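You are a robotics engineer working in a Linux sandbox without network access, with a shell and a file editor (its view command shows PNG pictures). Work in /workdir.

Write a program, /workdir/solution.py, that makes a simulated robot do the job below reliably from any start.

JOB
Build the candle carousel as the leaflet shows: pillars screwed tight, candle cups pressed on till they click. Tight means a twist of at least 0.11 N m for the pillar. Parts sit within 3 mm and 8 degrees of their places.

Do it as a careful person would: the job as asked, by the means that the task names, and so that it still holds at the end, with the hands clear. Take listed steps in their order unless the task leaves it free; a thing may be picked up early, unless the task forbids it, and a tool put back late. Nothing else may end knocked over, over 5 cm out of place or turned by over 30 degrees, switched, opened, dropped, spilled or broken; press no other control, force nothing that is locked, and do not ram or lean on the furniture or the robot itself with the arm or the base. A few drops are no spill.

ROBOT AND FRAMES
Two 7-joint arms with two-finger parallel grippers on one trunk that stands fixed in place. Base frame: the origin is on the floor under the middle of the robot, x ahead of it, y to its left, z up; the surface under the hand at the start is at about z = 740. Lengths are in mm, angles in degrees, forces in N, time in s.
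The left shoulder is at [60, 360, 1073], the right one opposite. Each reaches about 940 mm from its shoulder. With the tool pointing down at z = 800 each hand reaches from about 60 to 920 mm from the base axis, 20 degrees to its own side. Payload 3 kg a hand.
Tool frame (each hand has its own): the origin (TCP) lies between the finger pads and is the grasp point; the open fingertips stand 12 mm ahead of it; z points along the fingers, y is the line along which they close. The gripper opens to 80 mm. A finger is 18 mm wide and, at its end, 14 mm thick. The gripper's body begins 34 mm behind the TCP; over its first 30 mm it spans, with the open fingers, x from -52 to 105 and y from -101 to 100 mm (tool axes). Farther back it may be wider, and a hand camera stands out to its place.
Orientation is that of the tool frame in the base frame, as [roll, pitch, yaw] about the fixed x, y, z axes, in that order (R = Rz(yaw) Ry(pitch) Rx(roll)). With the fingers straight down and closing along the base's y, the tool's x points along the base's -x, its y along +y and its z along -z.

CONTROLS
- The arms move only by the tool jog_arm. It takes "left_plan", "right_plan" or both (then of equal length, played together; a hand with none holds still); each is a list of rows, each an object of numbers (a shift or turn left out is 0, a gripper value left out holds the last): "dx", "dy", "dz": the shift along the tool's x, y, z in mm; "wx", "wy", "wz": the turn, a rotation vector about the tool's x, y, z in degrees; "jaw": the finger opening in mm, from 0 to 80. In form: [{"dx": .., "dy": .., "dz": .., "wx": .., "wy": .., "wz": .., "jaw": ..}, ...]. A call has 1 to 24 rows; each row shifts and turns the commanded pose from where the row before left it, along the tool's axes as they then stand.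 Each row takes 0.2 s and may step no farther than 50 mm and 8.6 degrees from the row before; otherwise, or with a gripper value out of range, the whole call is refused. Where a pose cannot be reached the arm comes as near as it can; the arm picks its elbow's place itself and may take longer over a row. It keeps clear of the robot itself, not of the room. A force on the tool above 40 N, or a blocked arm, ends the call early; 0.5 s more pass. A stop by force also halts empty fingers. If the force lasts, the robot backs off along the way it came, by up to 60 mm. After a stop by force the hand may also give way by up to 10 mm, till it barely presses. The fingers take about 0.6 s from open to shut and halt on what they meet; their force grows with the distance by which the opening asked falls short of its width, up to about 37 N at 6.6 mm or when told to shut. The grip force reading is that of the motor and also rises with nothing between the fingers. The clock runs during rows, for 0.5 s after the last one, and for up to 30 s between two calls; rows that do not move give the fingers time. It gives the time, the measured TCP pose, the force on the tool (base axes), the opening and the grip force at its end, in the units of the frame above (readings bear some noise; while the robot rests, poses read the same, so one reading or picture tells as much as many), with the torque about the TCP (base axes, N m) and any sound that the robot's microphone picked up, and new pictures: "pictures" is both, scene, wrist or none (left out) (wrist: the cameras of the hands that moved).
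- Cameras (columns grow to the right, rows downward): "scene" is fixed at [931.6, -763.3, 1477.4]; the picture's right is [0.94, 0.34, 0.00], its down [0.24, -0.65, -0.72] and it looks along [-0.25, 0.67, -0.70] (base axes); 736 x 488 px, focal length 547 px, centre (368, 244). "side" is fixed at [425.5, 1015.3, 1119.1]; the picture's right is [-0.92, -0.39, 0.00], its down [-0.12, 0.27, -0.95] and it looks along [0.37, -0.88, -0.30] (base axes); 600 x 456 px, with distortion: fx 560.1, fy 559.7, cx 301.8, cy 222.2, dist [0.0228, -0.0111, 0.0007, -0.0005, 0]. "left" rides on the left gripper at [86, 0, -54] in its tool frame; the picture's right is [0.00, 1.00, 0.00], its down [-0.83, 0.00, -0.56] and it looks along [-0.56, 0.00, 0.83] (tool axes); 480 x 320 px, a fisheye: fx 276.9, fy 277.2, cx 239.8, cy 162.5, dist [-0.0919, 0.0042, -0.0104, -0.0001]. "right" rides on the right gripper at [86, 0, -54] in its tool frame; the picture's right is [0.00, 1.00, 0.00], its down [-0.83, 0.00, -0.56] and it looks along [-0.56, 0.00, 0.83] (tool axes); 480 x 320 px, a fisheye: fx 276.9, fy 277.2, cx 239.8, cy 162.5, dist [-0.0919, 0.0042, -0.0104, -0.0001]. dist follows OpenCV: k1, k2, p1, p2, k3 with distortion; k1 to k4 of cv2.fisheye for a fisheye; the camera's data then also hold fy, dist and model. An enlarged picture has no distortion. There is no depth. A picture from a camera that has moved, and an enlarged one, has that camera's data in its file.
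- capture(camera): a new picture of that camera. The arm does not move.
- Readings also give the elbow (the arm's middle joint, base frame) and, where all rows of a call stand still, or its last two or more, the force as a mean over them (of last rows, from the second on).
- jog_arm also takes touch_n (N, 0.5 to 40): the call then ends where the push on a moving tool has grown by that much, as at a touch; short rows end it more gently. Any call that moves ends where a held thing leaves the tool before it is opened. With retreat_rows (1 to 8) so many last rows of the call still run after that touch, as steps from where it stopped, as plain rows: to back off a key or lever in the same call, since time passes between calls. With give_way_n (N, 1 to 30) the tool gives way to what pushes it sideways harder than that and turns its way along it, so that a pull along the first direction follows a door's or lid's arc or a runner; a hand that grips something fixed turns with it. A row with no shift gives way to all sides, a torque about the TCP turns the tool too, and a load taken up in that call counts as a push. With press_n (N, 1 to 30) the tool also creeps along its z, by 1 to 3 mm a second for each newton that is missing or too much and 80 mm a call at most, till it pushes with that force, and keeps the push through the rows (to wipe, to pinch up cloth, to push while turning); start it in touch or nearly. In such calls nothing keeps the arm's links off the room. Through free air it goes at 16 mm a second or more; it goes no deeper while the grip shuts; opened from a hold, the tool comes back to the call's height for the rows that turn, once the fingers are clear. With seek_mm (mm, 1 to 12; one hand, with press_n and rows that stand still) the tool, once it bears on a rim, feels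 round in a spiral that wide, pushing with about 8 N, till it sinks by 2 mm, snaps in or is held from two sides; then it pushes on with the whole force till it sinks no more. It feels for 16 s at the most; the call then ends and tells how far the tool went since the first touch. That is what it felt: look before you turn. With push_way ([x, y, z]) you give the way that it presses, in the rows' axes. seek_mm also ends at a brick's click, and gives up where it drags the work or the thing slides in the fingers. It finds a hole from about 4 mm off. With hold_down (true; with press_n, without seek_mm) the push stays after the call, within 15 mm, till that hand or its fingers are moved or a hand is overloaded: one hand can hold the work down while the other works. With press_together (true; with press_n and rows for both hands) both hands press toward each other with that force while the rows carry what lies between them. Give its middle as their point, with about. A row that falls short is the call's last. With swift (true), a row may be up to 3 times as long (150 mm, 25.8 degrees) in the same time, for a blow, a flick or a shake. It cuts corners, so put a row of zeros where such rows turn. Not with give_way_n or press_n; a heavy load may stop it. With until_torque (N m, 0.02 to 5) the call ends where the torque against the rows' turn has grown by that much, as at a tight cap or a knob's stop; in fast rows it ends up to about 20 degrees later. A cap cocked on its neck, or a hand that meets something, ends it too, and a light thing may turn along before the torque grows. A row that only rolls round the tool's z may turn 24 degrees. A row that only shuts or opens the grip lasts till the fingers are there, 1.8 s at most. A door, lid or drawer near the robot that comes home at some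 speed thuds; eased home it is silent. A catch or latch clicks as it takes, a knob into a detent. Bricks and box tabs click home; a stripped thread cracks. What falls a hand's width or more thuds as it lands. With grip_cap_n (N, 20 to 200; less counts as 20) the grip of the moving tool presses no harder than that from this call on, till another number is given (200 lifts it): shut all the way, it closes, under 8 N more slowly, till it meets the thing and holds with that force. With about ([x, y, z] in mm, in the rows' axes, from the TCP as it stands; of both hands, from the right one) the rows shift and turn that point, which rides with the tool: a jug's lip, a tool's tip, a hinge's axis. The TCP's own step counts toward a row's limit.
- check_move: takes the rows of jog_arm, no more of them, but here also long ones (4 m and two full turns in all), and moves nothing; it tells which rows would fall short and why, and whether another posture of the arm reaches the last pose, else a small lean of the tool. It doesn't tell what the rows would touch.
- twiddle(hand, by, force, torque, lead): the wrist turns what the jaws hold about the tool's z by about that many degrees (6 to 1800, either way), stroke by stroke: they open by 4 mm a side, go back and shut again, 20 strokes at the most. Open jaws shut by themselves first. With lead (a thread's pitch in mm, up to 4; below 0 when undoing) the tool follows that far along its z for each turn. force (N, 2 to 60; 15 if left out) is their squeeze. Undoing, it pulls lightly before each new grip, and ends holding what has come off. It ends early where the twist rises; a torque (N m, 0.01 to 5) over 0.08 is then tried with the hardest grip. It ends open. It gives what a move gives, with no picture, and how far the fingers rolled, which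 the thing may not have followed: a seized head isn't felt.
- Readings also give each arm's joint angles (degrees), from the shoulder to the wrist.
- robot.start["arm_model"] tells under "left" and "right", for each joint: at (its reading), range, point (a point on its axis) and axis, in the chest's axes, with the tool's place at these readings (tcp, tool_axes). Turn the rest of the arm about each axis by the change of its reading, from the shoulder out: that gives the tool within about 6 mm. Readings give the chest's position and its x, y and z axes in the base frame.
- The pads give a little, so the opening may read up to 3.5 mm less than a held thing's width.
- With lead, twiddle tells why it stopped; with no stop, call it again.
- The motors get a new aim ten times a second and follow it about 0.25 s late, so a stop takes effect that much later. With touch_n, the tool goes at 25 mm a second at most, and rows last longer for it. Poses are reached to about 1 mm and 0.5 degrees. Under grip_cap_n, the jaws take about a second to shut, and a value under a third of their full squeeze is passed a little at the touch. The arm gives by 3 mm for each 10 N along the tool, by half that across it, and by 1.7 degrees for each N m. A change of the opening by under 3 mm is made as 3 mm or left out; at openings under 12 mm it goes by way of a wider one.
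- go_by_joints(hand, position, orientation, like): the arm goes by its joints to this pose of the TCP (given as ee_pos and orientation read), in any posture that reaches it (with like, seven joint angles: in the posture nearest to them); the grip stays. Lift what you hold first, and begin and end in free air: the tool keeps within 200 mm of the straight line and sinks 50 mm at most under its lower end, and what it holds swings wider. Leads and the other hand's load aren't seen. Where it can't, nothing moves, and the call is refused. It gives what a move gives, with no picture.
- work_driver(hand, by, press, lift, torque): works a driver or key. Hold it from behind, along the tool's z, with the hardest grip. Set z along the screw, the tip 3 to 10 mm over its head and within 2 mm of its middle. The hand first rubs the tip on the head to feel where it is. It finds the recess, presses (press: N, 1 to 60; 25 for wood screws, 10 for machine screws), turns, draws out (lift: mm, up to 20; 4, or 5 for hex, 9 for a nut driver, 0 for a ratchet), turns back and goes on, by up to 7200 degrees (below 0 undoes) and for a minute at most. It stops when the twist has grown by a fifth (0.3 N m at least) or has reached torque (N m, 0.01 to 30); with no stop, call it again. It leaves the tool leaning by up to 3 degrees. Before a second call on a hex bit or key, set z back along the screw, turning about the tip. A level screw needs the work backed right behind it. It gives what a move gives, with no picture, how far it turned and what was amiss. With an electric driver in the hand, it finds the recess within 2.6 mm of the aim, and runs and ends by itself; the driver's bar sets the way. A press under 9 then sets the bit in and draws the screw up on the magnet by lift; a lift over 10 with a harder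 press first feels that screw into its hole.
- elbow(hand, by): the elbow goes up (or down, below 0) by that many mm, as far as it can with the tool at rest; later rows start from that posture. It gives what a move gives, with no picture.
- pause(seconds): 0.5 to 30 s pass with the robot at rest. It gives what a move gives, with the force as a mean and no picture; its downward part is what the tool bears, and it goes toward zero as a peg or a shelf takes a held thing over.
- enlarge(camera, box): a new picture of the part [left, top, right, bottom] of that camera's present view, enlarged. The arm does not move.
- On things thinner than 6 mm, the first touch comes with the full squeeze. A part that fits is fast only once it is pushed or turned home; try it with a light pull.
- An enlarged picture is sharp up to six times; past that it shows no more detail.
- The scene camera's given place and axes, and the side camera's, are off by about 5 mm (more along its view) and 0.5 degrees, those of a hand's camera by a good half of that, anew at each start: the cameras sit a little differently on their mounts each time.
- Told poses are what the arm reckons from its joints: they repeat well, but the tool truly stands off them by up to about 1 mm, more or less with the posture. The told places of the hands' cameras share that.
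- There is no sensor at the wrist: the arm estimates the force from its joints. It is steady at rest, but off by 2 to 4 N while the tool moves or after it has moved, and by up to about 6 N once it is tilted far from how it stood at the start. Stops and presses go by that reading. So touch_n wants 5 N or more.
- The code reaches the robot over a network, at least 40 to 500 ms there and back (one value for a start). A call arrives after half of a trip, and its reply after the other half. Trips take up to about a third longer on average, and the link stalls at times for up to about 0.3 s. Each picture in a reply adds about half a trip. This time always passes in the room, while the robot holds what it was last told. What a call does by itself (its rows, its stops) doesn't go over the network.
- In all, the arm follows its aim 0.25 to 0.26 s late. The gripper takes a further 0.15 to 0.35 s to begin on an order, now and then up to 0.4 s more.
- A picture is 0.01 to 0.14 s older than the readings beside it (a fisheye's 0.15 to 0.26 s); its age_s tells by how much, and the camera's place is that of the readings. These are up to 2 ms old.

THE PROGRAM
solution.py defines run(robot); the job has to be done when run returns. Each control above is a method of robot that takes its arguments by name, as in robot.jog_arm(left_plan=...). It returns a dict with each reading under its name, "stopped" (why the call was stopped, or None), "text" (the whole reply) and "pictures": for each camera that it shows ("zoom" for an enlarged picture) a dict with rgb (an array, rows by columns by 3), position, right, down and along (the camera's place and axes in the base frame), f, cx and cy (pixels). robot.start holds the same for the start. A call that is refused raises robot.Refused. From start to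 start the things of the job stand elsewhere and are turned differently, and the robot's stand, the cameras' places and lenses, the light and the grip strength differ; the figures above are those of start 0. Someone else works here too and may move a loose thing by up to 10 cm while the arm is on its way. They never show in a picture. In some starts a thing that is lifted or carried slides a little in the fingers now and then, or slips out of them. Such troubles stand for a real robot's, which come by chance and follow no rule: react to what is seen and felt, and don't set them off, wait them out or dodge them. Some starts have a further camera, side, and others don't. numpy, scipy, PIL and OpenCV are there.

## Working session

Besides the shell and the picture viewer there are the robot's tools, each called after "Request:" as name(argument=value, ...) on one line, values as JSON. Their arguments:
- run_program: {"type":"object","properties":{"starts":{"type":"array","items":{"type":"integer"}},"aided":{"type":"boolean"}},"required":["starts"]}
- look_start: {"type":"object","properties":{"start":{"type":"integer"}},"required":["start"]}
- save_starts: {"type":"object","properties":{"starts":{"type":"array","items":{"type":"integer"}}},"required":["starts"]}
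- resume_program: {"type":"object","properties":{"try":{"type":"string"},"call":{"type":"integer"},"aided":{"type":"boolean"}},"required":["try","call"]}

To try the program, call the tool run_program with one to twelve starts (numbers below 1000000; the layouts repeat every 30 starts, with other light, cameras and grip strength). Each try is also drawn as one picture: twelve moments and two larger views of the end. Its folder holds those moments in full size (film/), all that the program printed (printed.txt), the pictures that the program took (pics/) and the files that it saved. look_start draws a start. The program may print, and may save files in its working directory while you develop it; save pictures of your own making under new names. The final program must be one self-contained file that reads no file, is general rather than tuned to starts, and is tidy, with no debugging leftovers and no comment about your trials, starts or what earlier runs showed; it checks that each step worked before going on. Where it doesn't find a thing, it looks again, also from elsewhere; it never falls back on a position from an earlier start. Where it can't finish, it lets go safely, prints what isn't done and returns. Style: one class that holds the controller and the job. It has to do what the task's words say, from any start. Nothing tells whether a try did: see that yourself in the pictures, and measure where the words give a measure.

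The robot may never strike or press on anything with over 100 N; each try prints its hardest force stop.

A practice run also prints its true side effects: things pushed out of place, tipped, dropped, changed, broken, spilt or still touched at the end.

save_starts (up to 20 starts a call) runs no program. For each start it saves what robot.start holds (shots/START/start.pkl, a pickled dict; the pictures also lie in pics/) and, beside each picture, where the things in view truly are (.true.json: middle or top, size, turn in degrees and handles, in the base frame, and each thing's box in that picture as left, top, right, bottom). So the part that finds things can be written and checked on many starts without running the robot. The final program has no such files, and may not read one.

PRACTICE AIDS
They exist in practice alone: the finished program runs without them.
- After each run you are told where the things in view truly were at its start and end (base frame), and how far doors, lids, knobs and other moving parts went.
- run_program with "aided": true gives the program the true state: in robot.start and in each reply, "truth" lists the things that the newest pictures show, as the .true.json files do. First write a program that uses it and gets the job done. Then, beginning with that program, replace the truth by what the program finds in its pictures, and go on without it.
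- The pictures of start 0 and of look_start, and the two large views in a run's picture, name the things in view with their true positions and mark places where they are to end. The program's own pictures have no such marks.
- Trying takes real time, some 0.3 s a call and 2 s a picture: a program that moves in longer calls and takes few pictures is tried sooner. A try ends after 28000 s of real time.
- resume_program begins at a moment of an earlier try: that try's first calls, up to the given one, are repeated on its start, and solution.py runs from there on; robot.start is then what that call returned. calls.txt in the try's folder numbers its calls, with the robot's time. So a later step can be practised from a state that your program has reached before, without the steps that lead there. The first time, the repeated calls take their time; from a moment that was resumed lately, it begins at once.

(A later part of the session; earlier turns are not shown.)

```bash
cd /workdir; sed -n 1,290p src/4_job.py
```

```text
    # ------------------------------------------------------------------ choosing

    @staticmethod
    def gape(item, rough=False):
        """How wide the fingers open round a part."""
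        return WIDTHS[item.kind] + 9 + 7 * (lean(item.pose) > 45 or rough and item.kind in ('house', 'dog'))

    def eases(self, item, pose, maps, rough=True):
        """For each hand, way to hold the part and like turn of it: how easily it is held at this pose."""
        tools = pose @ self.grasps(item.kind)
        eases, ways = np.zeros((2, *tools.shape[:2])), len(GRASPS[item.kind])
        eases[:, :ways] = [self.ease(hand, tools[:ways], self.gape(item), maps) for hand in HANDS]
        if rough and item.kind in ROUGH:
            eases[:, ways:] = [self.ease(hand, tools[ways:], self.gape(item, True), maps) for hand in HANDS]
        return eases * (eases > 2.5)

    def pair(self, item, take, leave):
        """The best hold that suits both ends: its score, hand and grasp, and the like turn that the part ends with."""
        grasps, ends = self.grasps(item.kind), np.array([take.max(2), leave.max(2)])
        tilts, rough = np.degrees(np.arcsin(grasps[:, 0, 2, 0])), np.arange(len(grasps)) >= len(GRASPS[item.kind])
        shallow = (grasps[:, 0, :2, 3] * grasps[:, 0, :2, 2]).sum(1) < -3
        scores = 10 + np.minimum(ends.min(0), 7) + 0.1 * ends.sum(0) - 0.08 * abs(tilts) - 1.5 * (tilts > 1)
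        scores = (scores - 3 * rough - 2 * shallow) * (ends.min(0) > 0)
        hand, way = np.unravel_index(scores.argmax(), scores.shape)
        grasp, other = (grasps[way, end[hand, way].argmax()] for end in (take, leave))
        return SimpleNamespace(score=scores.max(), hand=list(HANDS)[hand], grasp=grasp, rough=rough[way],
                               turn=other @ np.linalg.inv(grasp))

    def plan(self, item, goal):
        maps = self.relief(self.besides(item))
        return self.pair(item, self.eases(item, item.pose, maps, False), self.eases(item, goal, maps, False))

    def free_spots(self, item, hands, avoid=()):
        """Places on the table, within reach of these hands, to set a part down on: the roomiest near it first."""
        taken = self.relief(self.besides(item))[0] > self.table + 3
        room = cv2.distanceTransform(np.uint8(~taken), cv2.DIST_L2, 5)[::2, ::2] * CELL
        spots = CORNER + 2 * CELL * np.moveaxis(np.indices(room.shape), 0, -1)

        def distance(point):
            return np.linalg.norm(spots - point[:2], axis=2)

        for pose in (self.the('base').pose, self.site, *avoid):
            room = np.minimum(room, distance(pose[:3, 3]) - 165)
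        extent = carry(resting(item.kind, item.pose), shape(item.kind).corners)
        room = np.minimum(room, self.inland + 10) - np.linalg.norm(extent[:, :2], axis=1).max()
        stretch = np.max([distance(np.array([60, 360 * HANDS[hand]])) for hand in hands], 0)
        scores = np.minimum(room, 75) - 0.08 * distance(item.pose[:3, 3]) - 0.4 * np.maximum(stretch - 650, 0)
        scores[(room < 20) | (stretch > 790)] = -np.inf
        for _ in range(8):
            spot = spots.reshape(-1, 2)[scores.argmax()]
            if np.isfinite(scores.max()):
                yield shift(*spot, self.table)
            scores[distance(spot) < 80] = -np.inf

    def roomy_pose(self, item, hand, grasp, attitudes, maps, angles=range(0, 360, 15)):
        """A pose on a free spot at which this hand can leave the part in one of these attitudes, and how easily."""
        for spot in self.free_spots(item, [hand]):
            poses = np.array([spot @ turn(z=angle) @ resting(item.kind, attitude) for attitude in attitudes for angle in angles])
            eases = self.ease(hand, poses @ grasp, self.gape(item), maps)
            if eases.max() > 2.5:
                scores = np.where(eases > 2.5, eases - 0.3 * np.array([lean(pose) for pose in poses]), -np.inf)
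                return poses[scores.argmax()], scores.max()
        return None, -np.inf

    def set_aside(self, item, goal=None, avoid=()):
        """Puts a part down on a free spot; if a goal is given, so that it can be taken from there to the goal."""
        maps = self.relief(self.besides(item))
        take = self.eases(item, item.pose, maps)
        leave = take if goal is None else self.eases(item, goal, maps, False)
        if not take.any() or not leave.any():
            return False
        hands = [hand for hand, *ends in zip(HANDS, take, leave) if all(end.any() for end in ends)][-1:] or HANDS
        for spot in self.free_spots(item, hands, avoid):
            options = []
            for angle in range(0, SAME_AFTER.get(item.kind, 15), 30):
                between = self.eases(item, spot @ turn(z=angle), maps)
                first, second = self.pair(item, take, between), self.pair(item, between, between if goal is None else leave)
                options.append((first.score * second.score, first, spot @ turn(z=angle) @ first.turn))
            score, first, pose = max(options, key=lambda option: option[0])
            if score > 0:
                self.pick(item, first)
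                self.set_down(pose, heading(pose @ first.grasp))
                if item.kind in ('house', 'dog'):
                    self.orient(item, [self.close_view(first.hand, carry(item.pose, shape(item.kind).corners))], 30, 3)
                return True
        return False

    def make_way(self, item, goal):
        """Sets aside one of the fewest loose parts that keep the hand from this one or from its goal."""
        loose = [other for other in self.besides(item) if self.is_loose(other)]
        for pose, rough in ((goal, False), (item.pose, True)):
            if not self.eases(item, pose, self.relief(self.besides(item)), rough).any():
                near = [other for other in loose if np.linalg.norm((other.pose - pose)[:2, 3]) < 330]
                eases = self.eases(item, pose, self.relief(self.besides(item, *loose)), rough)
                blocks = np.array([self.eases(item, pose, self.relief([other]), rough).ravel() == 0 for other in near])
                if near and eases.any():
                    way = np.argmin(np.where(eases.ravel() > 0, blocks.sum(0) - eases.ravel() / 20, np.inf))
                    hand = (pose @ self.grasps(item.kind)).reshape(-1, 4, 4)[way % eases[0].size]
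                    return any(self.set_aside(other, avoid=(hand, hand @ shift(z=-170)))
                               for other, blocking in zip(near, blocks[:, way]) if blocking)
        return False

    def is_loose(self, item):
        return item.kind in GRASPS and item not in self.stack(self.the('base'))

    def stand_up(self, item):
        """Takes a fallen part across its axis and swings it upright; failing that, lays it so that this can be done."""
        maps, slant = self.relief(self.besides(item)), lean(item.pose)
        waist = (item.pose @ shift(z=WAISTS[item.kind]))[:3, 3]
        waist[2] = max(waist[2], self.table + 16.5)
        sides = range(0, 360, 30) if slant > 150 else [np.degrees(np.arctan2(item.pose[1, 2], item.pose[0, 2]))]
        options = []
        for hand, side, flip, tilt in product(HANDS, sides, (0, 180), (48, 38, 0, -31)):
            tool, level = shift(*waist) @ pointing(side + flip, tilt), turn(z=-side) @ item.pose
            take, grasp = self.ease(hand, tool[None], self.gape(item), maps)[0], np.linalg.inv(item.pose) @ tool
            if take > 2.5:
                swings = [turn(y=end - slant) @ level for end in ((100,) if slant > 150 else (0, 6, 12, 18))]
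                pose, leave = self.roomy_pose(item, hand, grasp, swings, maps)
                if pose is None:
                    pose, leave = self.roomy_pose(item, hand, grasp, [level], maps, (160, 180, 200))
                options.append((leave + take / 2, pose, SimpleNamespace(hand=hand, grasp=grasp, rough=False)))
        _, pose, plan = max(options, key=lambda option: option[0], default=(0, None, None))
        if pose is None:
            raise RuntimeError(f'the fallen {item.kind} cannot be taken up')
        self.pick(item, plan)
        self.set_down(pose, heading(pose @ plan.grasp))
        item.doubtful = True
        self.put_at(item, shift(*pose[:2, 3], self.table) if lean(pose) < 45 else pose)

    # ------------------------------------------------------------------ handling

    def inspect(self, item):
        """Looks at a figure from two sides, to tell its front from its back."""
        ways = list(product(HANDS, (60, 110, 170)))
        tools = np.array([[shift(*item.pose[:3, 3]) @ polar(back, angle, 125) @ pointing(angle, -10)
                           for angle in range(0, 360, 15)] for _, back in ways])
        maps = self.relief(self.parts)
        eases = np.array([self.ease(hand, row, 60, maps) * (1 - back / 400) for (hand, back), row in zip(ways, tools)])
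        both = np.minimum(eases, np.roll(eases, -4, 1))
        k, first = np.unravel_index(both.argmax(), both.shape)
        hand, views = ways[k][0], []
        self.use(hand)
        for tool in np.roll(tools[k], -first, 0)[[0, 4]]:
            self.travel(hand, tool)
            self.measure(item, [self.glance(hand)], (6, 6, 0, 0, 0, 10))
            views.append(self.close_view(hand, carry(item.pose, shape(item.kind).corners)))
        if self.orient(item, views) < 0.15:
            item.doubtful = True
            raise RuntimeError(f'the {item.kind} does not look as it should')

    def pick(self, item, plan, rise=30):
        hand, self.opened = plan.hand, self.gape(item, plan.rough)
        self.use(hand)
        self.jaws(hand, self.opened)
        self.travel(hand, item.pose @ plan.grasp, 55)
        view, item.doubtful = self.glance(hand), True
        turns = 12 if lean(item.pose) > 45 else 5 * (item.kind in (*SAME_AFTER, 'platter', 'fan'))
        if self.measure(item, [view], (7, 7, 0, 0, 0, turns)) < 0.12 or self.seen(item, [view]) < 0.1:
            raise RuntimeError(f'the {item.kind} is not where it was')
        tool = item.pose @ plan.grasp
        self.glide(hand, [shift(z=(self.aims[hand] - tool)[2, 3]) @ tool, tool], 8, touch_n=9)
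        if not 0.45 * WIDTHS[item.kind] < self.jaws(hand, 0) < self.opened - 3:
            raise RuntimeError(f'the fingers missed the {item.kind}')
        self.held, self.origin, item.holder, item.doubtful = item, (item.pose, item.holder), None, False
        self.grasp = np.linalg.inv(item.pose) @ self.tool(hand)
        if plan.rough and item.kind in ('house', 'dog'):
            self.orient(item, [self.close_view(hand, carry(item.pose, shape(item.kind).corners))], 45, 3)
            self.grasp = np.linalg.inv(item.pose) @ self.tool(hand)
        if rise:
            self.lift(rise)
        self.measure_held(self.wide_view(hand))

    def measure_held(self, view, slides=True):
        """Finds how the part sits in the fingers, which it may have slid and swung in."""
        item, tool = self.held, self.tool(self.active)
        if self.reading[self.active + '_opening'] < 3:
            raise RuntimeError(f'the {item.kind} has slipped out of the fingers')
        frame = shift(*tool[:3, 3]) @ turn(z=heading(tool))
        turns = 5 * (item.kind in (*SAME_AFTER, 'platter', 'fan') or lean(item.pose) > 45)
        support, pose = self.locate(item, [view], (3, 2, 0, 0, 0, turns), frame)
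        if slides and item.kind != 'base':
            self.put_at(item, pose)
            self.measure(item, [view], (7, 1, 5, 0, 12, 0), frame, [shift(z=z) for z in (0, -8, -16, -24)])
            better = self.measure(item, [view], (2, 1, 2, 0, 4, turns), frame) > support + 0.08
            corners = shape(item.kind).corners
            if better and np.linalg.norm(carry(item.pose, corners) - carry(pose, corners), axis=1).max() > 4:
                pose = item.pose
        self.put_at(item, pose)
        self.grasp = np.linalg.inv(pose) @ tool

    def lift(self, height):
        self.glide(self.active, [shift(z=height) @ self.aims[self.active]], 5 + height / 8)

    def touch_down(self, goal):
        """Lowers the held part till it bears."""
        tool = goal @ self.grasp
        if not self.move(self.active, [shift(z=5) @ tool], 2.5, touch_n=6):
            self.move(self.active, [shift(z=-3) @ tool], 1, touch_n=6)
        if self.reading[self.active + '_opening'] < 3:
            raise RuntimeError(f'the {self.held.kind} has slipped out of the fingers')

    def release(self, holder=None):
        item, hand = self.held, self.active
        self.held, item.holder = None, holder
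        self.jaws(hand, self.opened)
        self.lift(45)

    def set_down(self, pose, azimuth):
        """Sets the held part on the table at this pose, turned so that the hand's camera is toward the azimuth."""
        item, hand, spot = self.held, self.active, shift(*carry(pose, shape(self.held.kind).middle))
        pose = spot @ turn(z=azimuth - heading(pose @ self.grasp)) @ np.linalg.inv(spot) @ pose
        self.travel(hand, pose @ self.grasp, 25)
        self.measure_held(self.wide_view(hand))
        self.touch_down(pose)
        self.put_at(item, shift(*(item.pose - pose)[:2, 3]) @ pose)
        self.release()

    def let_go(self):
        """Frees the hand after a mishap. What it still holds is put on a free spot; what it lost has to be found."""
        item, hand = self.held, self.active
        if item:
            item.doubtful = True
            with suppress(RuntimeError):
                self.measure_held(self.wide_view(hand))
                attitude = item.pose if lean(item.pose) > 45 else np.eye(4)
                pose, _ = self.roomy_pose(item, hand, self.grasp, [attitude], self.relief(self.besides(item)))
                if pose is not None and item.kind != 'base' and self.origin[1] is not self.the('base'):
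                    return self.set_down(pose, heading(pose @ self.grasp))
            if self.held and self.reading[hand + '_opening'] > 3:
                self.move(hand, [shift(z=self.table - item.pose[2, 3] - 5) @ self.aims[hand]], 3, touch_n=6)
            elif self.held:
                self.put_at(item, self.origin[0])
                item.holder = self.origin[1]
        self.held = None
        if hand:
            self.jaws(hand, self.opened)
            self.move(hand, [shift(z=50) @ self.aims[hand]], 10)

    def slide(self, item, goal, rise):
        """Carries the base, or turns the platter, along a low and straight way."""
        holder, angle, way = item.holder, wrap(heading(goal) - heading(item.pose)), (goal - item.pose)[:3, 3]
        shares = np.linspace(0, 1, 3 + int(abs(angle) / 14))
        path = np.array([shift(*way * share) @ item.pose @ turn(z=angle * share) for share in shares])
        maps = self.relief(self.besides(*self.stack(item)))
        eases = np.min([self.eases(item, pose, maps, False) for pose in path], 0)
        plan = self.pair(item, eases, eases)
        if plan.score <= 0:
            return False
        self.pick(item, plan, 0)
        self.glide(plan.hand, shift(z=rise) @ path @ self.grasp, 15)
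        if rise:
            self.touch_down(goal)
        self.put_at(item, goal)
        self.release(holder)
        self.lift(70 if rise else 10)
        self.orient(item, [self.glance(plan.hand)], 180 if rise else 0, 6 if rise else 2)
        return True

    def fetch(self, items, holder, seat):
        """Takes up the handiest of these parts so that it can go to the seat; returns the seat, with its like turn."""
        for _ in range(7):
            goal = holder.pose @ seat
            options = [(self.plan(item, goal), item) for item in items]
            plan, item = max(options, key=lambda option: option[0].score * (1 + option[1].pose[1, 3] / 2000))
            if plan.score > 0:
                self.pick(item, plan)
                return seat @ plan.turn
            if not any(self.set_aside(item, goal) for item in items) and not any(self.make_way(item, goal) for item in items):
                break
        raise RuntimeError(f'no way was found to bring the {items[0].kind} to its place')

    def sight_seat(self, holder, seat, view, spread):
        """Where a close view shows a stud, a peg, a ring or a cup."""
        def near(points):
            return np.linalg.norm(points[:, :2] - seat[:2, 3], axis=1) < 15.5

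        return self.locate(holder, [view], spread, holder.pose @ seat, focus=near)[1] @ seat

    def foot_tint(self, view):
        """How blue, against red, the view is low on the held figure's foot. The ring is bluer than the foot."""
        front = shift(*self.held.pose[:3, 3]) @ turn(z=heading(self.tool(self.active)))
        points = carry(front, [polar(11, angle, z)[:3, 3] for angle in range(-40, 41, 10) for z in (2.2, 3, 3.8)])
        red, _, blue = self.sample(view.rgb, self.project(view, points)[None])[0].T
        return np.median(np.log((blue + 4) / (red + 4)))

    def line_up(self, holder, seat):
        """Looks at the seat and at the held part; returns the pose that the part is to be brought to."""
        item, hand, goal = self.held, self.active, holder.pose @ seat
        hover = shift(z=DEPTHS[item.kind] + 22) @ goal @ self.grasp
```

```bash
cd /workdir; sed -n 290,560p src/4_job.py
```

```text
        hover = shift(z=DEPTHS[item.kind] + 22) @ goal @ self.grasp
        if item.kind in ('beam', 'fan'):
            platter = self.the('platter')
            self.glide(hand, [hover @ shift(y=45)], 15, touch_n=9)
            view = self.wide_view(hand)
            self.measure_held(view)
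            self.measure(self.the('base'), [view], (3, 3, 0, 0, 0, 2), focus=lambda points: points[:, 2] > 60)
            view, goal = self.close_view(hand, carry(platter.pose, lathe((20, 120), (20, 175)))), holder.pose @ seat
            shaft = self.locate(platter, [view], (2, 2, 0, 2, 2, 0), platter.pose, focus=lambda points: points[:, 2] > 110)[1]
            return shift(*(shaft @ shift(z=170) - goal)[:2, 3]) @ goal
        self.glide(hand, [hover], 8, touch_n=9)
        view = self.close_view(hand, np.concatenate([carry(pose, lathe((15, 0), (15, 25))) for pose in (goal, item.pose)]))
        self.measure_held(view, False)
        if item.kind in RINGS:
            self.measure(holder, [view], (3, 3, 0, 0, 0, 10))
            self.measure(item, [view], (2.5, 2.5, 2, 0, 0, 0), focus=lambda points: points[:, 2] < 8.5)
            self.grasp, self.bare_tint = np.linalg.inv(item.pose) @ self.tool(hand), self.foot_tint(view)
            return polar(-1, heading(self.tool(hand))) @ self.sight_seat(holder, seat, view, (2, 2, 2, 0, 0, 0))
        return goal if item.kind == 'platter' else self.sight_seat(holder, seat, view, (4, 4, 0, 0, 0, 0))

    def is_seated(self, goal):
        """Whether the held part, which bears on something, has gone home. A cup is pressed till it clicks."""
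        item, hand = self.held, self.active
        if (item.pose - goal)[2, 3] > ENTERED[item.kind]:
            return False
        if item.kind in RINGS:
            return self.foot_tint(self.close_view(hand, carry(goal, lathe((18, -4), (18, 20))))) > self.bare_tint + 0.15
        if item.kind == 'cup':
            for force in (26, 30):
                self.press(hand, force, [{}] * 10)
                if any(sound in self.reading['text'] for sound in ('snap', 'click')):
                    return True
            return False
        return True

    def insert(self, holder, seat):
        """Sets the held part into or onto its seat. Where it bears too high, it is lifted and tried a little aside."""
        item, hand, depth = self.held, self.active, DEPTHS[self.held.kind]
        self.travel(hand, holder.pose @ seat @ self.grasp, depth + 35)
        for x, y in PECKS:
            view = self.glance(hand)
            if self.measure(self.the('base'), [view], (5, 5, 0, 0, 0, 0)) < 0.12:
                raise RuntimeError('the base is not where it was')
            self.measure_held(view)
            if not self.ease(hand, (holder.pose @ seat @ self.grasp)[None], self.opened - 4, self.relief(self.besides(item))):
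                raise RuntimeError(f'the {item.kind} sits badly in the fingers')
            aside = shift(*carry(turn(z=heading(self.tool(hand))), (x, y, 0)))
            goal = aside @ self.line_up(holder, seat)
            self.glide(hand, [shift(z=depth + 4) @ goal @ self.grasp], 8, touch_n=9)
            if item.kind == 'beam' and not self.move(hand, [shift(z=26) @ goal @ self.grasp], 2.5, touch_n=6):
                goal = aside @ holder.pose @ seat
                self.glide(hand, [shift(z=22) @ goal @ self.grasp])
            if (item.pose - goal)[2, 3] < 30:
                self.touch_down(goal)
                self.press(hand, 6, [{}] * (3 + int((item.pose - goal)[2, 3] / 3)))
                if self.is_seated(goal):
                    return
            self.lift(depth + 22 - (item.pose - goal)[2, 3])
        raise RuntimeError(f'the {item.kind} does not go into its place')

    # ------------------------------------------------------------------ the job

    def in_the_way(self, site):
        """What stands on the base's way to a site, or too near that site."""
        base, found = self.the('base'), []
        line = np.linspace(base.pose[:2, 3], site[:2, 3], 12)
        for item in self.besides(base):
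            points = carry(item.pose, np.concatenate(shape(item.kind).dots)[::5])
            gaps = np.linalg.norm(points[:, None, :2] - line, axis=2)
            wanted = np.interp(points[:, 2] - self.table, (30, 45, 140, 165), (122, 135, 150, 190))
            if gaps[:, 2:].min() < 116 or (gaps[:, -1] < wanted).any():
                found.append(item)
        return found

    def choose_site(self):
        """A place for the base within easy reach of both hands, with its studs in line with the right arm."""
        def trouble(spot):
            weights = [100 if item.holder or item.kind not in GRASPS else 1 + shape(item.kind).radius / 80
                       for item in self.in_the_way(spot)]
            return sum(weights) + np.hypot(spot[0, 3] - 660, (spot[1, 3] + 30) / 2) / 40

        spots = [shift(x, y, self.table) for x in range(648, 700, 12) for y in range(-110, 50, 10)]
        angles = np.array((10, 0, -10, -18))
        sites = np.array([[spot @ turn(z=angle) for angle in angles] for spot in spots])
        fixed = [item for item in self.parts if item.kind in ('leaflet', 'rack', 'candle')]
        at_ring = self.ease('right', sites @ shift(y=-34, z=56) @ pointing(-90, -33), 35, self.relief(fixed))
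        at_stud = self.postures('right', (sites @ shift(71, z=180) @ pointing(0)).reshape(-1, 4, 4))[1]
        troubles = (np.array([[trouble(spot)] for spot in spots]) + 0.5 * np.maximum(7 - at_ring, 0)
                    + np.maximum(10 - at_stud.reshape(at_ring.shape), 0) - angles / 50)
        return sites[np.unravel_index(troubles.argmin(), troubles.shape)]

    def draw_base_near(self):
        """Clears the site and brings the bare base there."""
        base = self.the('base')
        for _ in range(3):
            self.put_at(base, base.pose @ turn(z=180 * (abs(wrap(heading(self.site) - heading(base.pose))) > 90)))
            for item in self.in_the_way(self.site):
                if item.kind in GRASPS and not item.holder and not self.set_aside(item):
                    raise RuntimeError(f'the {item.kind} cannot be cleared away')
            off = np.linalg.inv(self.site) @ base.pose
            if abs(heading(off)) < 7 and np.linalg.norm(off[:2, 3]) < 12:
                return
            if not self.slide(base, self.site, 8):
                break
        raise RuntimeError('the base cannot be brought within reach')

    def wind_back(self, collar, angle):
        """Lets go, stands the hand upright and rolls it to so many degrees before the middle of its wrist's range."""
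        hand = self.active
        self.jaws(hand, 31)
        self.glide(hand, [collar @ pointing(heading(self.aims[hand]))], 8)
        roll = (self.reading[hand + '_joint angles'][6] + 45) * HANDS[hand] - angle
        self.aims[hand] = self.aims[hand] @ turn(z=roll)
        number = int(abs(roll) / 23.5) + 1
        self.jog(hand, [{'wz': roll / number}] * number)

    def twist(self, angle):
        """Turns the pillar between the fingers; returns whether it stopped them with the twist of a tight one."""
        self.reading.update(self.robot.twiddle(hand=self.active, by=angle, force=20, torque=TIGHT, lead=1))
        self.aims[self.active] = self.tool(self.active)
        return 'twist' in (self.reading['stopped'] or '')

    def screw(self, pillar, strokes):
        """Runs a pillar down on its stud by long strokes, feels for the thread's end, nips it up and tries the twist."""
        hand, base = self.active, self.the('base')
        collar = shift(*pillar.pose[:2, 3], base.pose[2, 3] + 143)
        self.wind_back(collar, 120 if strokes else 0)
        for left in reversed(range(strokes)):
            self.jaws(hand, 0)
            if self.jog(hand, [{'wz': 24}] * 10 + [{'dz': 0.6}, {'jaw': 31}] + [{'wz': -24}] * (10 if left else 8)):
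                raise RuntimeError('a pillar does not turn')
        self.aims[hand] = self.tool(hand)
        for _ in range(8):
            if self.twist(200):
                self.wind_back(shift(z=-2) @ collar, 0)
                self.jaws(hand, 0)
                self.press(hand, 9, [{}] * 2 + [{'wz': 3}] * 4)
                if self.twist(8):
                    break
        else:
            raise RuntimeError('a pillar does not come tight')
        pillar.fast = True
        self.jaws(hand, 31)
        self.lift(85)
        view = self.wide_view(hand)
        self.measure(base, [view], (3, 3, 0, 0, 0, 10), pillar.pose, [turn(z=angle) for angle in (0, -15, -30, -45)])
        self.orient(base, [view], 9, 3)

    def tighten(self, pillar):
        """Comes back to a pillar that stands on its stud but is not yet tight."""
        self.use('right')
        self.jaws('right', 31)
        self.travel('right', shift(*pillar.pose[:2, 3], self.table + 143) @ pointing(-90), 55)
        self.measure(self.the('base'), [self.glance('right')], (5, 5, 0, 0, 0, 5))
        self.glide('right', [shift(*(pillar.pose - self.aims['right'])[:2, 3]) @ self.aims['right']])
        self.screw(pillar, 0)

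    def present_ring(self, item, platter, seat):
        """Turns the platter so that the hand gets to a ring between the pillars."""
        now, options = platter.pose, []
        take = self.eases(item, item.pose, self.relief(self.besides(item)))
        for angle in range(-180, 180, 10):
            self.put_at(platter, now @ turn(z=angle))
            x, y = (np.linalg.inv(self.the('base').pose) @ platter.pose @ seat)[:2, 3]
            if abs(y) > 1.43 * abs(x):
                leave = self.eases(item, platter.pose @ seat, self.relief(self.besides(item)), False)
                handy = leave * (take.any((1, 2), keepdims=True) | ~take.any())
                plans = (self.pair(item, *ends) for ends in ((leave, leave), (handy, handy), (take, leave)))
                options.append((np.dot((1, 0.3, 0.3), [plan.score for plan in plans]), angle))
        self.put_at(platter, now)
        scores, angles = np.array(options).T
        angle = angles[np.argmax(scores + 0.3 * np.minimum(np.roll(scores, 1), np.roll(scores, -1)) + (angles == 0))]
        if angle and not self.slide(platter, now @ turn(z=angle), 0):
            raise RuntimeError('the platter cannot be turned')

    def square_platter(self):
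        """Turns the platter to stand between the pillars as it does in the leaflet."""
        platter = self.the('platter')
        angle = wrap(heading(self.the('base').pose) - heading(platter.pose), 180)
        if abs(angle) > 4:
            self.slide(platter, platter.pose @ turn(z=angle), 0)

    def mount(self, kind, holder, seat):
        """Brings a part of this kind to its seat and fixes it there."""
        items = [item for item in self.parts if item.kind == kind and self.is_loose(item)]
        if kind in ('house', 'dog'):
            self.inspect(items[0])
        if kind in RINGS:
            self.present_ring(items[0], holder, seat)
        if kind == 'beam':
            self.square_platter()
        seat = self.fetch(items, holder, seat)
        item, hand = self.held, self.active
        self.insert(holder, seat)
        if kind == 'pillar':
            self.put_at(holder, shift(*(item.pose - holder.pose @ seat)[:2, 3]) @ holder.pose)
        self.held, item.holder, item.pose, item.fast = None, holder, holder.pose @ seat, kind == 'cup'
        if kind == 'pillar':
            return self.screw(item, 4)
        self.jaws(hand, self.opened)
        self.lift(50)
        view = self.glance(hand)
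        self.measure(self.the('base'), [view], (4, 4, 0, 0, 0, 1))
        if self.seen(item, [view]) < 0.1:
            item.doubtful = True
            raise RuntimeError(f'the {kind} has not stayed in its place')

    def empty_seats(self):
        """The leaflet's steps that are still to do, in its order: a kind of part, its holder and its pose on that."""
        base, platter = self.the('base'), self.the('platter')
        cups = [item for item in self.stack(base) if item.kind == 'cup']
        seats = [*(('pillar', base, seat) for seat in STUDS), ('platter', base, shift(z=24)),
                 *((kind, platter, seat) for kind, seat in RINGS.items()), *(('cup', base, seat) for seat in PEGS),
                 *(('candle', cup, shift(z=12)) for cup in cups), ('beam', base, shift(z=145)), ('fan', platter, shift(z=154))]
        return [(kind, holder, seat) for kind, holder, seat in seats
                if not any(item.kind == kind and item.holder is holder
                           and np.linalg.norm((item.pose - holder.pose @ seat)[:3, 3]) < 20 for item in self.parts)]

    def slack_pillars(self):
        return [item for item in self.stack(self.the('base')) if item.kind == 'pillar' and not item.fast]

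    def work(self):
        """Looks over the table and does what is left. Returns True if that look found nothing left to do."""
        self.survey()
        if self.site is None:
            self.site = self.choose_site()
        for item in self.parts:
            if lean(item.pose) > 45:
                self.stand_up(item)
                return False
        if not self.empty_seats():
            return True
        if len(self.stack(self.the('base'))) == 1:
            self.draw_base_near()
        for pillar in self.slack_pillars():
            self.tighten(pillar)
        while self.empty_seats():
            self.mount(*self.empty_seats()[0])
        return False

    def run(self):
        """Works on till the carousel is seen to be whole, or till several rounds in a row have got no further."""
        fewest, idle, done = np.inf, 0, False
        while idle < 8 and not done:
            try:
                done = self.work()
            except Exception as mishap:
                print(f'Looking again, because {mishap}.')
                with suppress(Exception):
                    self.let_go()
            left = len(self.empty_seats())
            fewest, idle = min(fewest, left), idle + 1 if left >= fewest else 0
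        for hand in HANDS:
            with suppress(Exception):
                self.park(hand)
        undone = [f'place a {kind}' for kind, _, _ in self.empty_seats()] + ['tighten a pillar' for _ in self.slack_pillars()]
        print('The carousel is built.' if done else f'Not done: {", ".join(undone) or "the last check"}.')
```

```bash
cd /workdir; for f in src/9_dev.py m_full.py m_part.py m_survey.py mk.py p.sh fake.py lg.py t10.py; do echo "=== $f"; cat $f; done
```

```text
=== src/9_dev.py


import pickle, time, traceback, base64, zlib
KIND={'carousel base':'base','carousel platter':'platter','dog figure':'dog','doghouse figure':'house','fir tree figure':'tree','crossbeam':'beam','fan wheel':'fan','red candle':'candle','pillar':'pillar','candle cup':'cup'}
class Proxy:
    def __init__(s,r,n): s.r=r; s.n=n; s.start=r.start; s.Refused=r.Refused; s.truth=r.start.get('truth',[]); s.last=None
    def __getattr__(s,name):
        f=getattr(s.r,name)
        def g(**kw):
            s.n+=1; r=f(**kw); s.last=r
            if r.get('truth') and name=='capture': s.truth=r['truth']
            if name=='twiddle': print('   #%d'%s.n,'twiddle',r[kw['hand']+'_ee_pos'],r['text'][r['text'].find('fingers rolled'):][:300].replace('\n',' '))
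            if name=='jog_arm':
                h='left' if 'left_plan' in kw else 'right'; o={k:v for k,v in kw.items() if 'plan' not in k and k!='push_way'}
                extra=[l for l in r['text'].split('\n') if any(w in l for w in('sound','click','heard','since','thud','crack','left the','slid','short'))]
                if r['stopped'] or 'press_n' in kw or extra: print('   #%d'%s.n,h,o,r[h+'_ee_pos'],'F',r[h+'_wrist_force'],'Mz',r[h+'_moment'][2],'w',r[h+'_opening'],(r['stopped'] or '')[:110].replace('stopped in ','').replace('the force on the tool changed by as much as was asked; the commanded pose now lies on','touch'),extra)
            return r
        return g
def fmt(T): return '(%.1f %.1f %.1f | %.1f l%.1f)'%(*T[:3,3],heading(T),lean(T))
class Dev(Carousel):
    log=[]; states={}
    def say(s,*a): print('#%d t%.0f'%(s.robot.n,s.reading['time_s']),*a)
    def view_from(s,hand,pic):
        v=super().view_from(hand,pic); v.tag=dict(call=s.robot.n,hand=hand,tool=s.tool(hand),opening=s.reading[hand+'_opening'],corr=s.corrections[hand],zoom=pic.get('model')!='fisheye'); return v
    def locate(s,item,views,spread,frame=None,turns=(0,),by=None):
        before=item.pose; snap=[(p.serial,p.kind,p.pose,p.holder and p.holder.serial) for p in s.parts]
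        q,T=super().locate(item,views,spread,frame,turns,by)
        s.log.append(dict(views=[v.tag for v in views],parts=snap,item=item.serial,held=s.held and s.held.serial,after=T,q=q,spread=spread,by=by,frame=frame,truth=s.robot.truth))
        L=[t for t in s.robot.truth if KIND.get(t['name'])==item.kind]; e=''
        if L and item is not s.held:
            t=min(L,key=lambda t:np.hypot(*(t['centre'][:2]-T[:2,3]))); d=(T@shift(2*(item.kind=='dog')))[:2,3]-t['centre'][:2]
            if np.hypot(*d)<30: e='err %.1f %.1f'%tuple(d)+(' yaw %.1f'%wrap(heading(T)-t['yaw'],PERIODS.get(item.kind,180)) if item.kind not in ROUND else '')
        s.say('  fit',by or item.kind,'held' if item is s.held else '','Z' if views[0].tag['zoom'] else 'W','q%.2f'%q,fmt(T),'d',np.round((T-before)[:3,3],1),e)
        try:
            v=views[-1]; im=(255*(v.rgb/255.)**.7).astype(np.uint8); P,n=s.outline(v,[new_part(by or item.kind,T)],s.besides(item)); uv=s.project(v,P)
            for u,w in uv: im[int(round(w)),int(round(u))]=(0,255,255)
            if not v.tag['zoom'] and len(uv): a0=np.maximum(uv.min(0)-25,0).astype(int);b0=(uv.max(0)+25).astype(int); im=im[a0[1]:b0[1],a0[0]:b0[0]]
            cv2.imwrite('ov_%03d_%s.jpg'%(v.tag['call'],by or item.kind),im[...,::-1],[1,90])
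        except Exception as x: print(x)
        return q,T
    def press(s,hand,force,rows,**o):
        r=super().press(hand,force,rows,**o)
        if s.held and getattr(s,'goal',None) is not None: s.say('  PROUD',s.held.kind,force,np.round((s.held.pose-s.goal)[[2,0,1],3],1))
        return r
    def pick(s,item,plan):
        t=item.pose@plan.grasp; s.say('PICK',item.kind,plan.hand,'score %.1f az %.0f tilt %.0f'%(plan.score,heading(t),np.degrees(np.arcsin(t[2,0]))),fmt(item.pose)); super().pick(item,plan); s.say('  opening',s.reading[plan.hand+'_opening'],'joints',s.reading[plan.hand+'_joint angles'])
    def touch_down(s,goal):
        s.goal=goal; e=np.round((s.held.pose-goal)[:2,3],1); r=super().touch_down(goal); t=s.tool(s.active); s.say('  touch %.1f'%r,'off',e,np.round((s.held.pose-goal)[:2,3],1),'az %.0f'%heading(t)); return r
    def glide(s,hand,poses,*a,**k):
        n=s.robot.n
        try: return super().glide(hand,poses,*a,**k)
        finally:
            e=(s.tool(hand)-poses[-1])[:3,3]
            if np.linalg.norm(e)>1.5 or (s.robot.n>n+1 and len(poses)<3): s.say('  glide calls',s.robot.n-n,'err',np.round(e,1),s.reading[hand+'_joint angles'])
    def release(s,holder=None):
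        s.say('  release',s.held.kind,fmt(s.held.pose)); super().release(holder)
    def snapshot(s,what):
        d={k:v for k,v in s.__dict__.items() if k not in('robot','reading','seats')}
        d['lenses']={h:dict(l,rgb=np.zeros(l['rgb'].shape,np.uint8)) for h,l in s.lenses.items()}
        s.states[s.robot.n]=zlib.compress(pickle.dumps(d)); s.say('=====',what,'cpu %.0f'%time.process_time())
    def mount(s,kind,*a): s.snapshot(kind); return super().mount(kind,*a)
    def draw_base_near(s): s.snapshot('base'); return super().draw_base_near()
def run(robot):
    if STATE:
        c=Dev.__new__(Dev); c.__dict__.update(pickle.loads(zlib.decompress(base64.b64decode(STATE)))); c.robot=Proxy(robot,CALL); c.reading=dict(robot.start)
    else: c=Dev(Proxy(robot,0))
    try: main(c)
    except Exception: print(traceback.format_exc()[-900:])
    c.snapshot('end'); pickle.dump(dict(log=c.log,states=c.states),open('log.pkl','wb'))
    print(' '*TAIL)
=== m_full.py
def main(c):
    if not STATE:
        c.site=c.the('base').pose; c.survey(); c.draw_base_near()
    fails=0
    while c.empty_seats():
        try: c.mount(*c.empty_seats()[0])
        except RuntimeError as e:
            c.say('!!!!!',e); fails+=1
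            if c.held or fails>1: return
            c.lift(40); c.survey()
    for hand in HANDS: c.park(hand)
=== m_part.py
def main(c):
    if not STATE:
        b=[t for t in c.robot.truth if t['name']=='carousel base'][0]['centre']
        G={(673,-16):'A',(708,-8):'A',(730,-10):'B',(744,-1):'B',(744,-50):'C',(757,4):'C'}
        c.group=G[min(G,key=lambda p:np.hypot(p[0]-b[0],p[1]-b[1]))]
        c.site=c.the('base').pose; c.survey(); c.draw_base_near()
    kinds=dict(A=['cup','candle'],B=['platter','tree','house','dog'],C=['pillar','platter','beam','fan'])[c.group]
    fails=0
    while [s for s in c.empty_seats() if s[0] in kinds]:
        step=[s for s in c.empty_seats() if s[0] in kinds][0]
        try: c.mount(*step)
        except RuntimeError as e:
            c.say('!!!!!',e); fails+=1
            if c.held or fails>1: return
            c.lift(40); c.survey()
    for hand in HANDS: c.park(hand)
=== m_survey.py
def main(c):
    c.survey()
=== mk.py
import sys,glob,pickle,base64,zlib
from types import SimpleNamespace
import numpy as np
# mk.py main.py [try call] 
src=''.join(open(f).read() for f in sorted(glob.glob('/workdir/src/[0-8]_*.py')))+open('/workdir/src/9_dev.py').read()
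st,call='',0
if len(sys.argv)>3:
    call=int(sys.argv[3]); L=pickle.load(open(f'/workdir/runs/{sys.argv[2]}/log.pkl','rb'))
    if call in L['states']: st=L['states'][call]
    else:
        d=pickle.loads(zlib.decompress(L['states'][max(k for k in L['states'] if k<call)]))
        e=[e for e in L['log'] if e['views'][-1]['call']==call][-1]; P={p.serial:p for p in d['parts']}; tag=e['views'][-1]
        for n,k,p,h in e['parts']: P[n].pose=p; P[n].holder=P.get(h)
        P[e['item']].pose=e['after']; d['active']=tag['hand']; d['aims'][tag['hand']]=tag['tool']; d['held']=P.get(e['held'])
        if d['held']: d['grasp']=np.linalg.inv(d['held'].pose)@tag['tool']
        st=zlib.compress(pickle.dumps(d))
    st=base64.b64encode(st).decode()
open('/workdir/solution.py','w').write(src+f'STATE,CALL,TAIL={st!r},{call},2500\n'+open(sys.argv[1]).read())
=== p.sh
#!/bin/bash
# p.sh run from_call to_call [grep -v pattern]
awk -v a=$2 -v b=$3 '{ if (match($0,/#[0-9]+/)) n=substr($0,RSTART+1,RLENGTH-1)+0; if (n>=a && n<=b) print }' runs/$1/printed.txt | grep -v '^ *$' | sed -e 's/the force on the tool changed by as much as was.*/TOUCH/; s/ (right hand)//; s/ (left hand)//; s/  */ /g; s/ \[\]$//' | grep -v -e "${4:-zzzz}" | cut -c1-${W:-190}
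=== fake.py
from dev import *
import dev,sys,traceback
from lay import truth
class Fake(Carousel):
    def __init__(s,k):
        st=pickle.load(open(f'/workdir/shots/{k}/start.pkl','rb')); super().__init__(SimpleNamespace(start=st)); s.out=[]; s.k=k
        T=[tpart(t) for t in truth(k)]; c=np.array([p.pose[:2,3] for p in T if p.kind=='candle']).mean(0); p_=np.array([p.pose[:2,3] for p in T if p.kind=='pillar']).mean(0)
        a=np.degrees(np.arctan2(*(p_-c)[::-1])); rack=part('rack',shift(*c,740)@turn(z=a)@shift(49))
        for p in T:
            if p.kind in('candle','pillar'): p.holder=rack
        b=[p for p in T if p.kind=='base'][0].pose
        s.parts=[part('leaflet',shift(min(b[0,3]+205,1000),b[1,3]-20,740)),rack]+T
        s.inland=np.zeros((EXTENT[1]//2,EXTENT[0]//2),np.uint8); s.inland[47:,40:-40]=1; s.inland=cv2.distanceTransform(s.inland,cv2.DIST_L2,5)*3
        s.site=b; sp=list(s.free_spots(part('cup',shift(600,-500,740)),['right'])); s.parts.append(part('cup',sp[0])); s.maxz=0
    def survey(s): pass
    def jog(s,hand,rows,**o):
        T=s.aims[hand]; s.reading[hand+'_ee_pos']=T[:3,3]; s.reading[hand+'_orientation']=Rotation.from_matrix(T[:3,:3]).as_euler('xyz',degrees=True)
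        j,sp=s.postures(hand,T[None]); s.reading[hand+'_joint angles']=j[0]
        if sp[0]<-3: s.out.append('!reach%s%d'%(np.round(T[:3,3]),sp[0]))
        if s.held and hand==s.active: s.put_at(s.held,T@np.linalg.inv(s.grasp))
    def move(s,hand,poses,*a,**k):
        if len(poses)>5:
            sp=s.postures(hand,np.array(poses))[1]
            if sp.min()<-8: s.out.append('!path%d@%s'%(sp.min(),np.round(poses[sp.argmin()][:3,3])))
        return super().move(hand,poses,*a,**k)
    def jaws(s,hand,w,**o): s.reading[hand+'_opening']=w or s.w; return w or s.w
    def glance(s,h): return None
    def close_view(s,*a): return None
    def locate(s,item,*a,**k): return 1,item.pose
    def wide_view(s,h): return None
    def seen(s,*a): return 1
    def touch_down(s,goal): s.move(s.active,[goal@s.grasp]); return 0
    def screw(s,p): pass
    def pick(s,item,plan):
        s.w=WIDTHS[item.kind]-1; t=item.pose@plan.grasp; s.out.append('%s:%s%.0f/%.0f'%(item.kind[:3],plan.hand[0],np.degrees(np.arcsin(t[2,0])),plan.score)); super().pick(item,plan)
    def set_down(s,p): s.out[-1]+='*'; super().set_down(p)
if __name__=='__main__':
  for k in map(int,sys.argv[1:]):
    t0=time.time(); f=Fake(k)
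    try: f.build()
    except RuntimeError as e: f.out.append('FAIL '+str(e))
    print(k,'site',np.round(f.site[:2,3]),round(heading(f.site)),' '.join(o for o in f.out if '*' in o or '!' in o or 'FAIL' in o or float(o.split('/')[1])<11),round(time.time()-t0),flush=True)
=== lg.py
from dev import *
import json,zlib,os
from PIL import Image
def pics(run):
    return sorted(glob.glob(f'/workdir/runs/{run}/pics/*.png'))
def loadpic(f):
    j=json.load(open(f[:-4]+'.json')); j=dict(j); j['rgb']=np.array(Image.open(f).convert('RGB')); return j
def log(run): return pickle.load(open(f'/workdir/runs/{run}/log.pkl','rb'))
def state(run,call):
    c=Carousel.__new__(Carousel); c.__dict__.update(pickle.loads(zlib.decompress(log(run)['states'][call]))); return c
class Run:
    def __init__(s,name):
        s.name=name; s.L=log(name)['log']
        calls=[int(l.split()[0]) for l in open(f'/workdir/runs/{name}/calls.txt') if l.split()[-1] in('capture','enlarge')]
        fs=[f for f in pics(name) if not os.path.basename(f).startswith('000')]
        s.file=dict(zip(calls[-len(fs):] if len(fs)<len(calls) else calls,fs)); s.cache={}
    def view(s,tag):
        if tag['call'] not in s.cache:
            s.cache[tag['call']]=C.make_view(loadpic(s.file[tag['call']]),tag['corr'],C.hand_parts(tag['tool'],tag['opening']))
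        return s.cache[tag['call']]
    def parts(s,e):
        P={n:SimpleNamespace(serial=n,kind=k,pose=p.copy(),holder=h) for n,k,p,h in e['parts']}
        for p in P.values(): p.holder=P.get(p.holder) if p.holder is not None else None
        return P
    def find(s,call,kind):
        return [e for e in s.L if e['views'][-1]['call']==call and s.parts(e)[e['item']].kind==kind][-1]
def fmt(T): return '(%.1f %.1f %.1f | %.1f l%.1f)'%(*T[:3,3],heading(T),lean(T))
=== t10.py
from lg import *
import sys
def mkc(R,e):
    c=Carousel.__new__(Carousel); P=R.parts(e); c.parts=list(P.values())
    for p in c.parts: p.fast=False; p.doubtful=False
    tag=e['views'][-1]; c.active=tag['hand']; c.held=P.get(e['held']); c.tool=lambda h:tag['tool']; c.reading={c.active+'_opening':tag['opening']}
    return c,P,R.view(tag)
if __name__=='__main__':
  R=Run('017_start61')
  for e in R.L:
    P=R.parts(e)
    if P[e['item']].kind=='platter' and e['spread'][3]==3:
        c,P,v=mkc(R,e); pl=P[e['item']]
        ring=c.sight_seat(pl,RINGS['tree'],v,(2,2,4,3,3,0)); foot=c.sight_foot(v)
        print(e['views'][-1]['call'],'kin %.1f'%(c.held.pose-pl.pose@RINGS['tree'])[2,3],'vis',np.round((c.held.pose-ring)[:3,3],1),'foot-ring',np.round((foot-ring)[:3,3],1),'lean %.1f'%lean(ring))
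```

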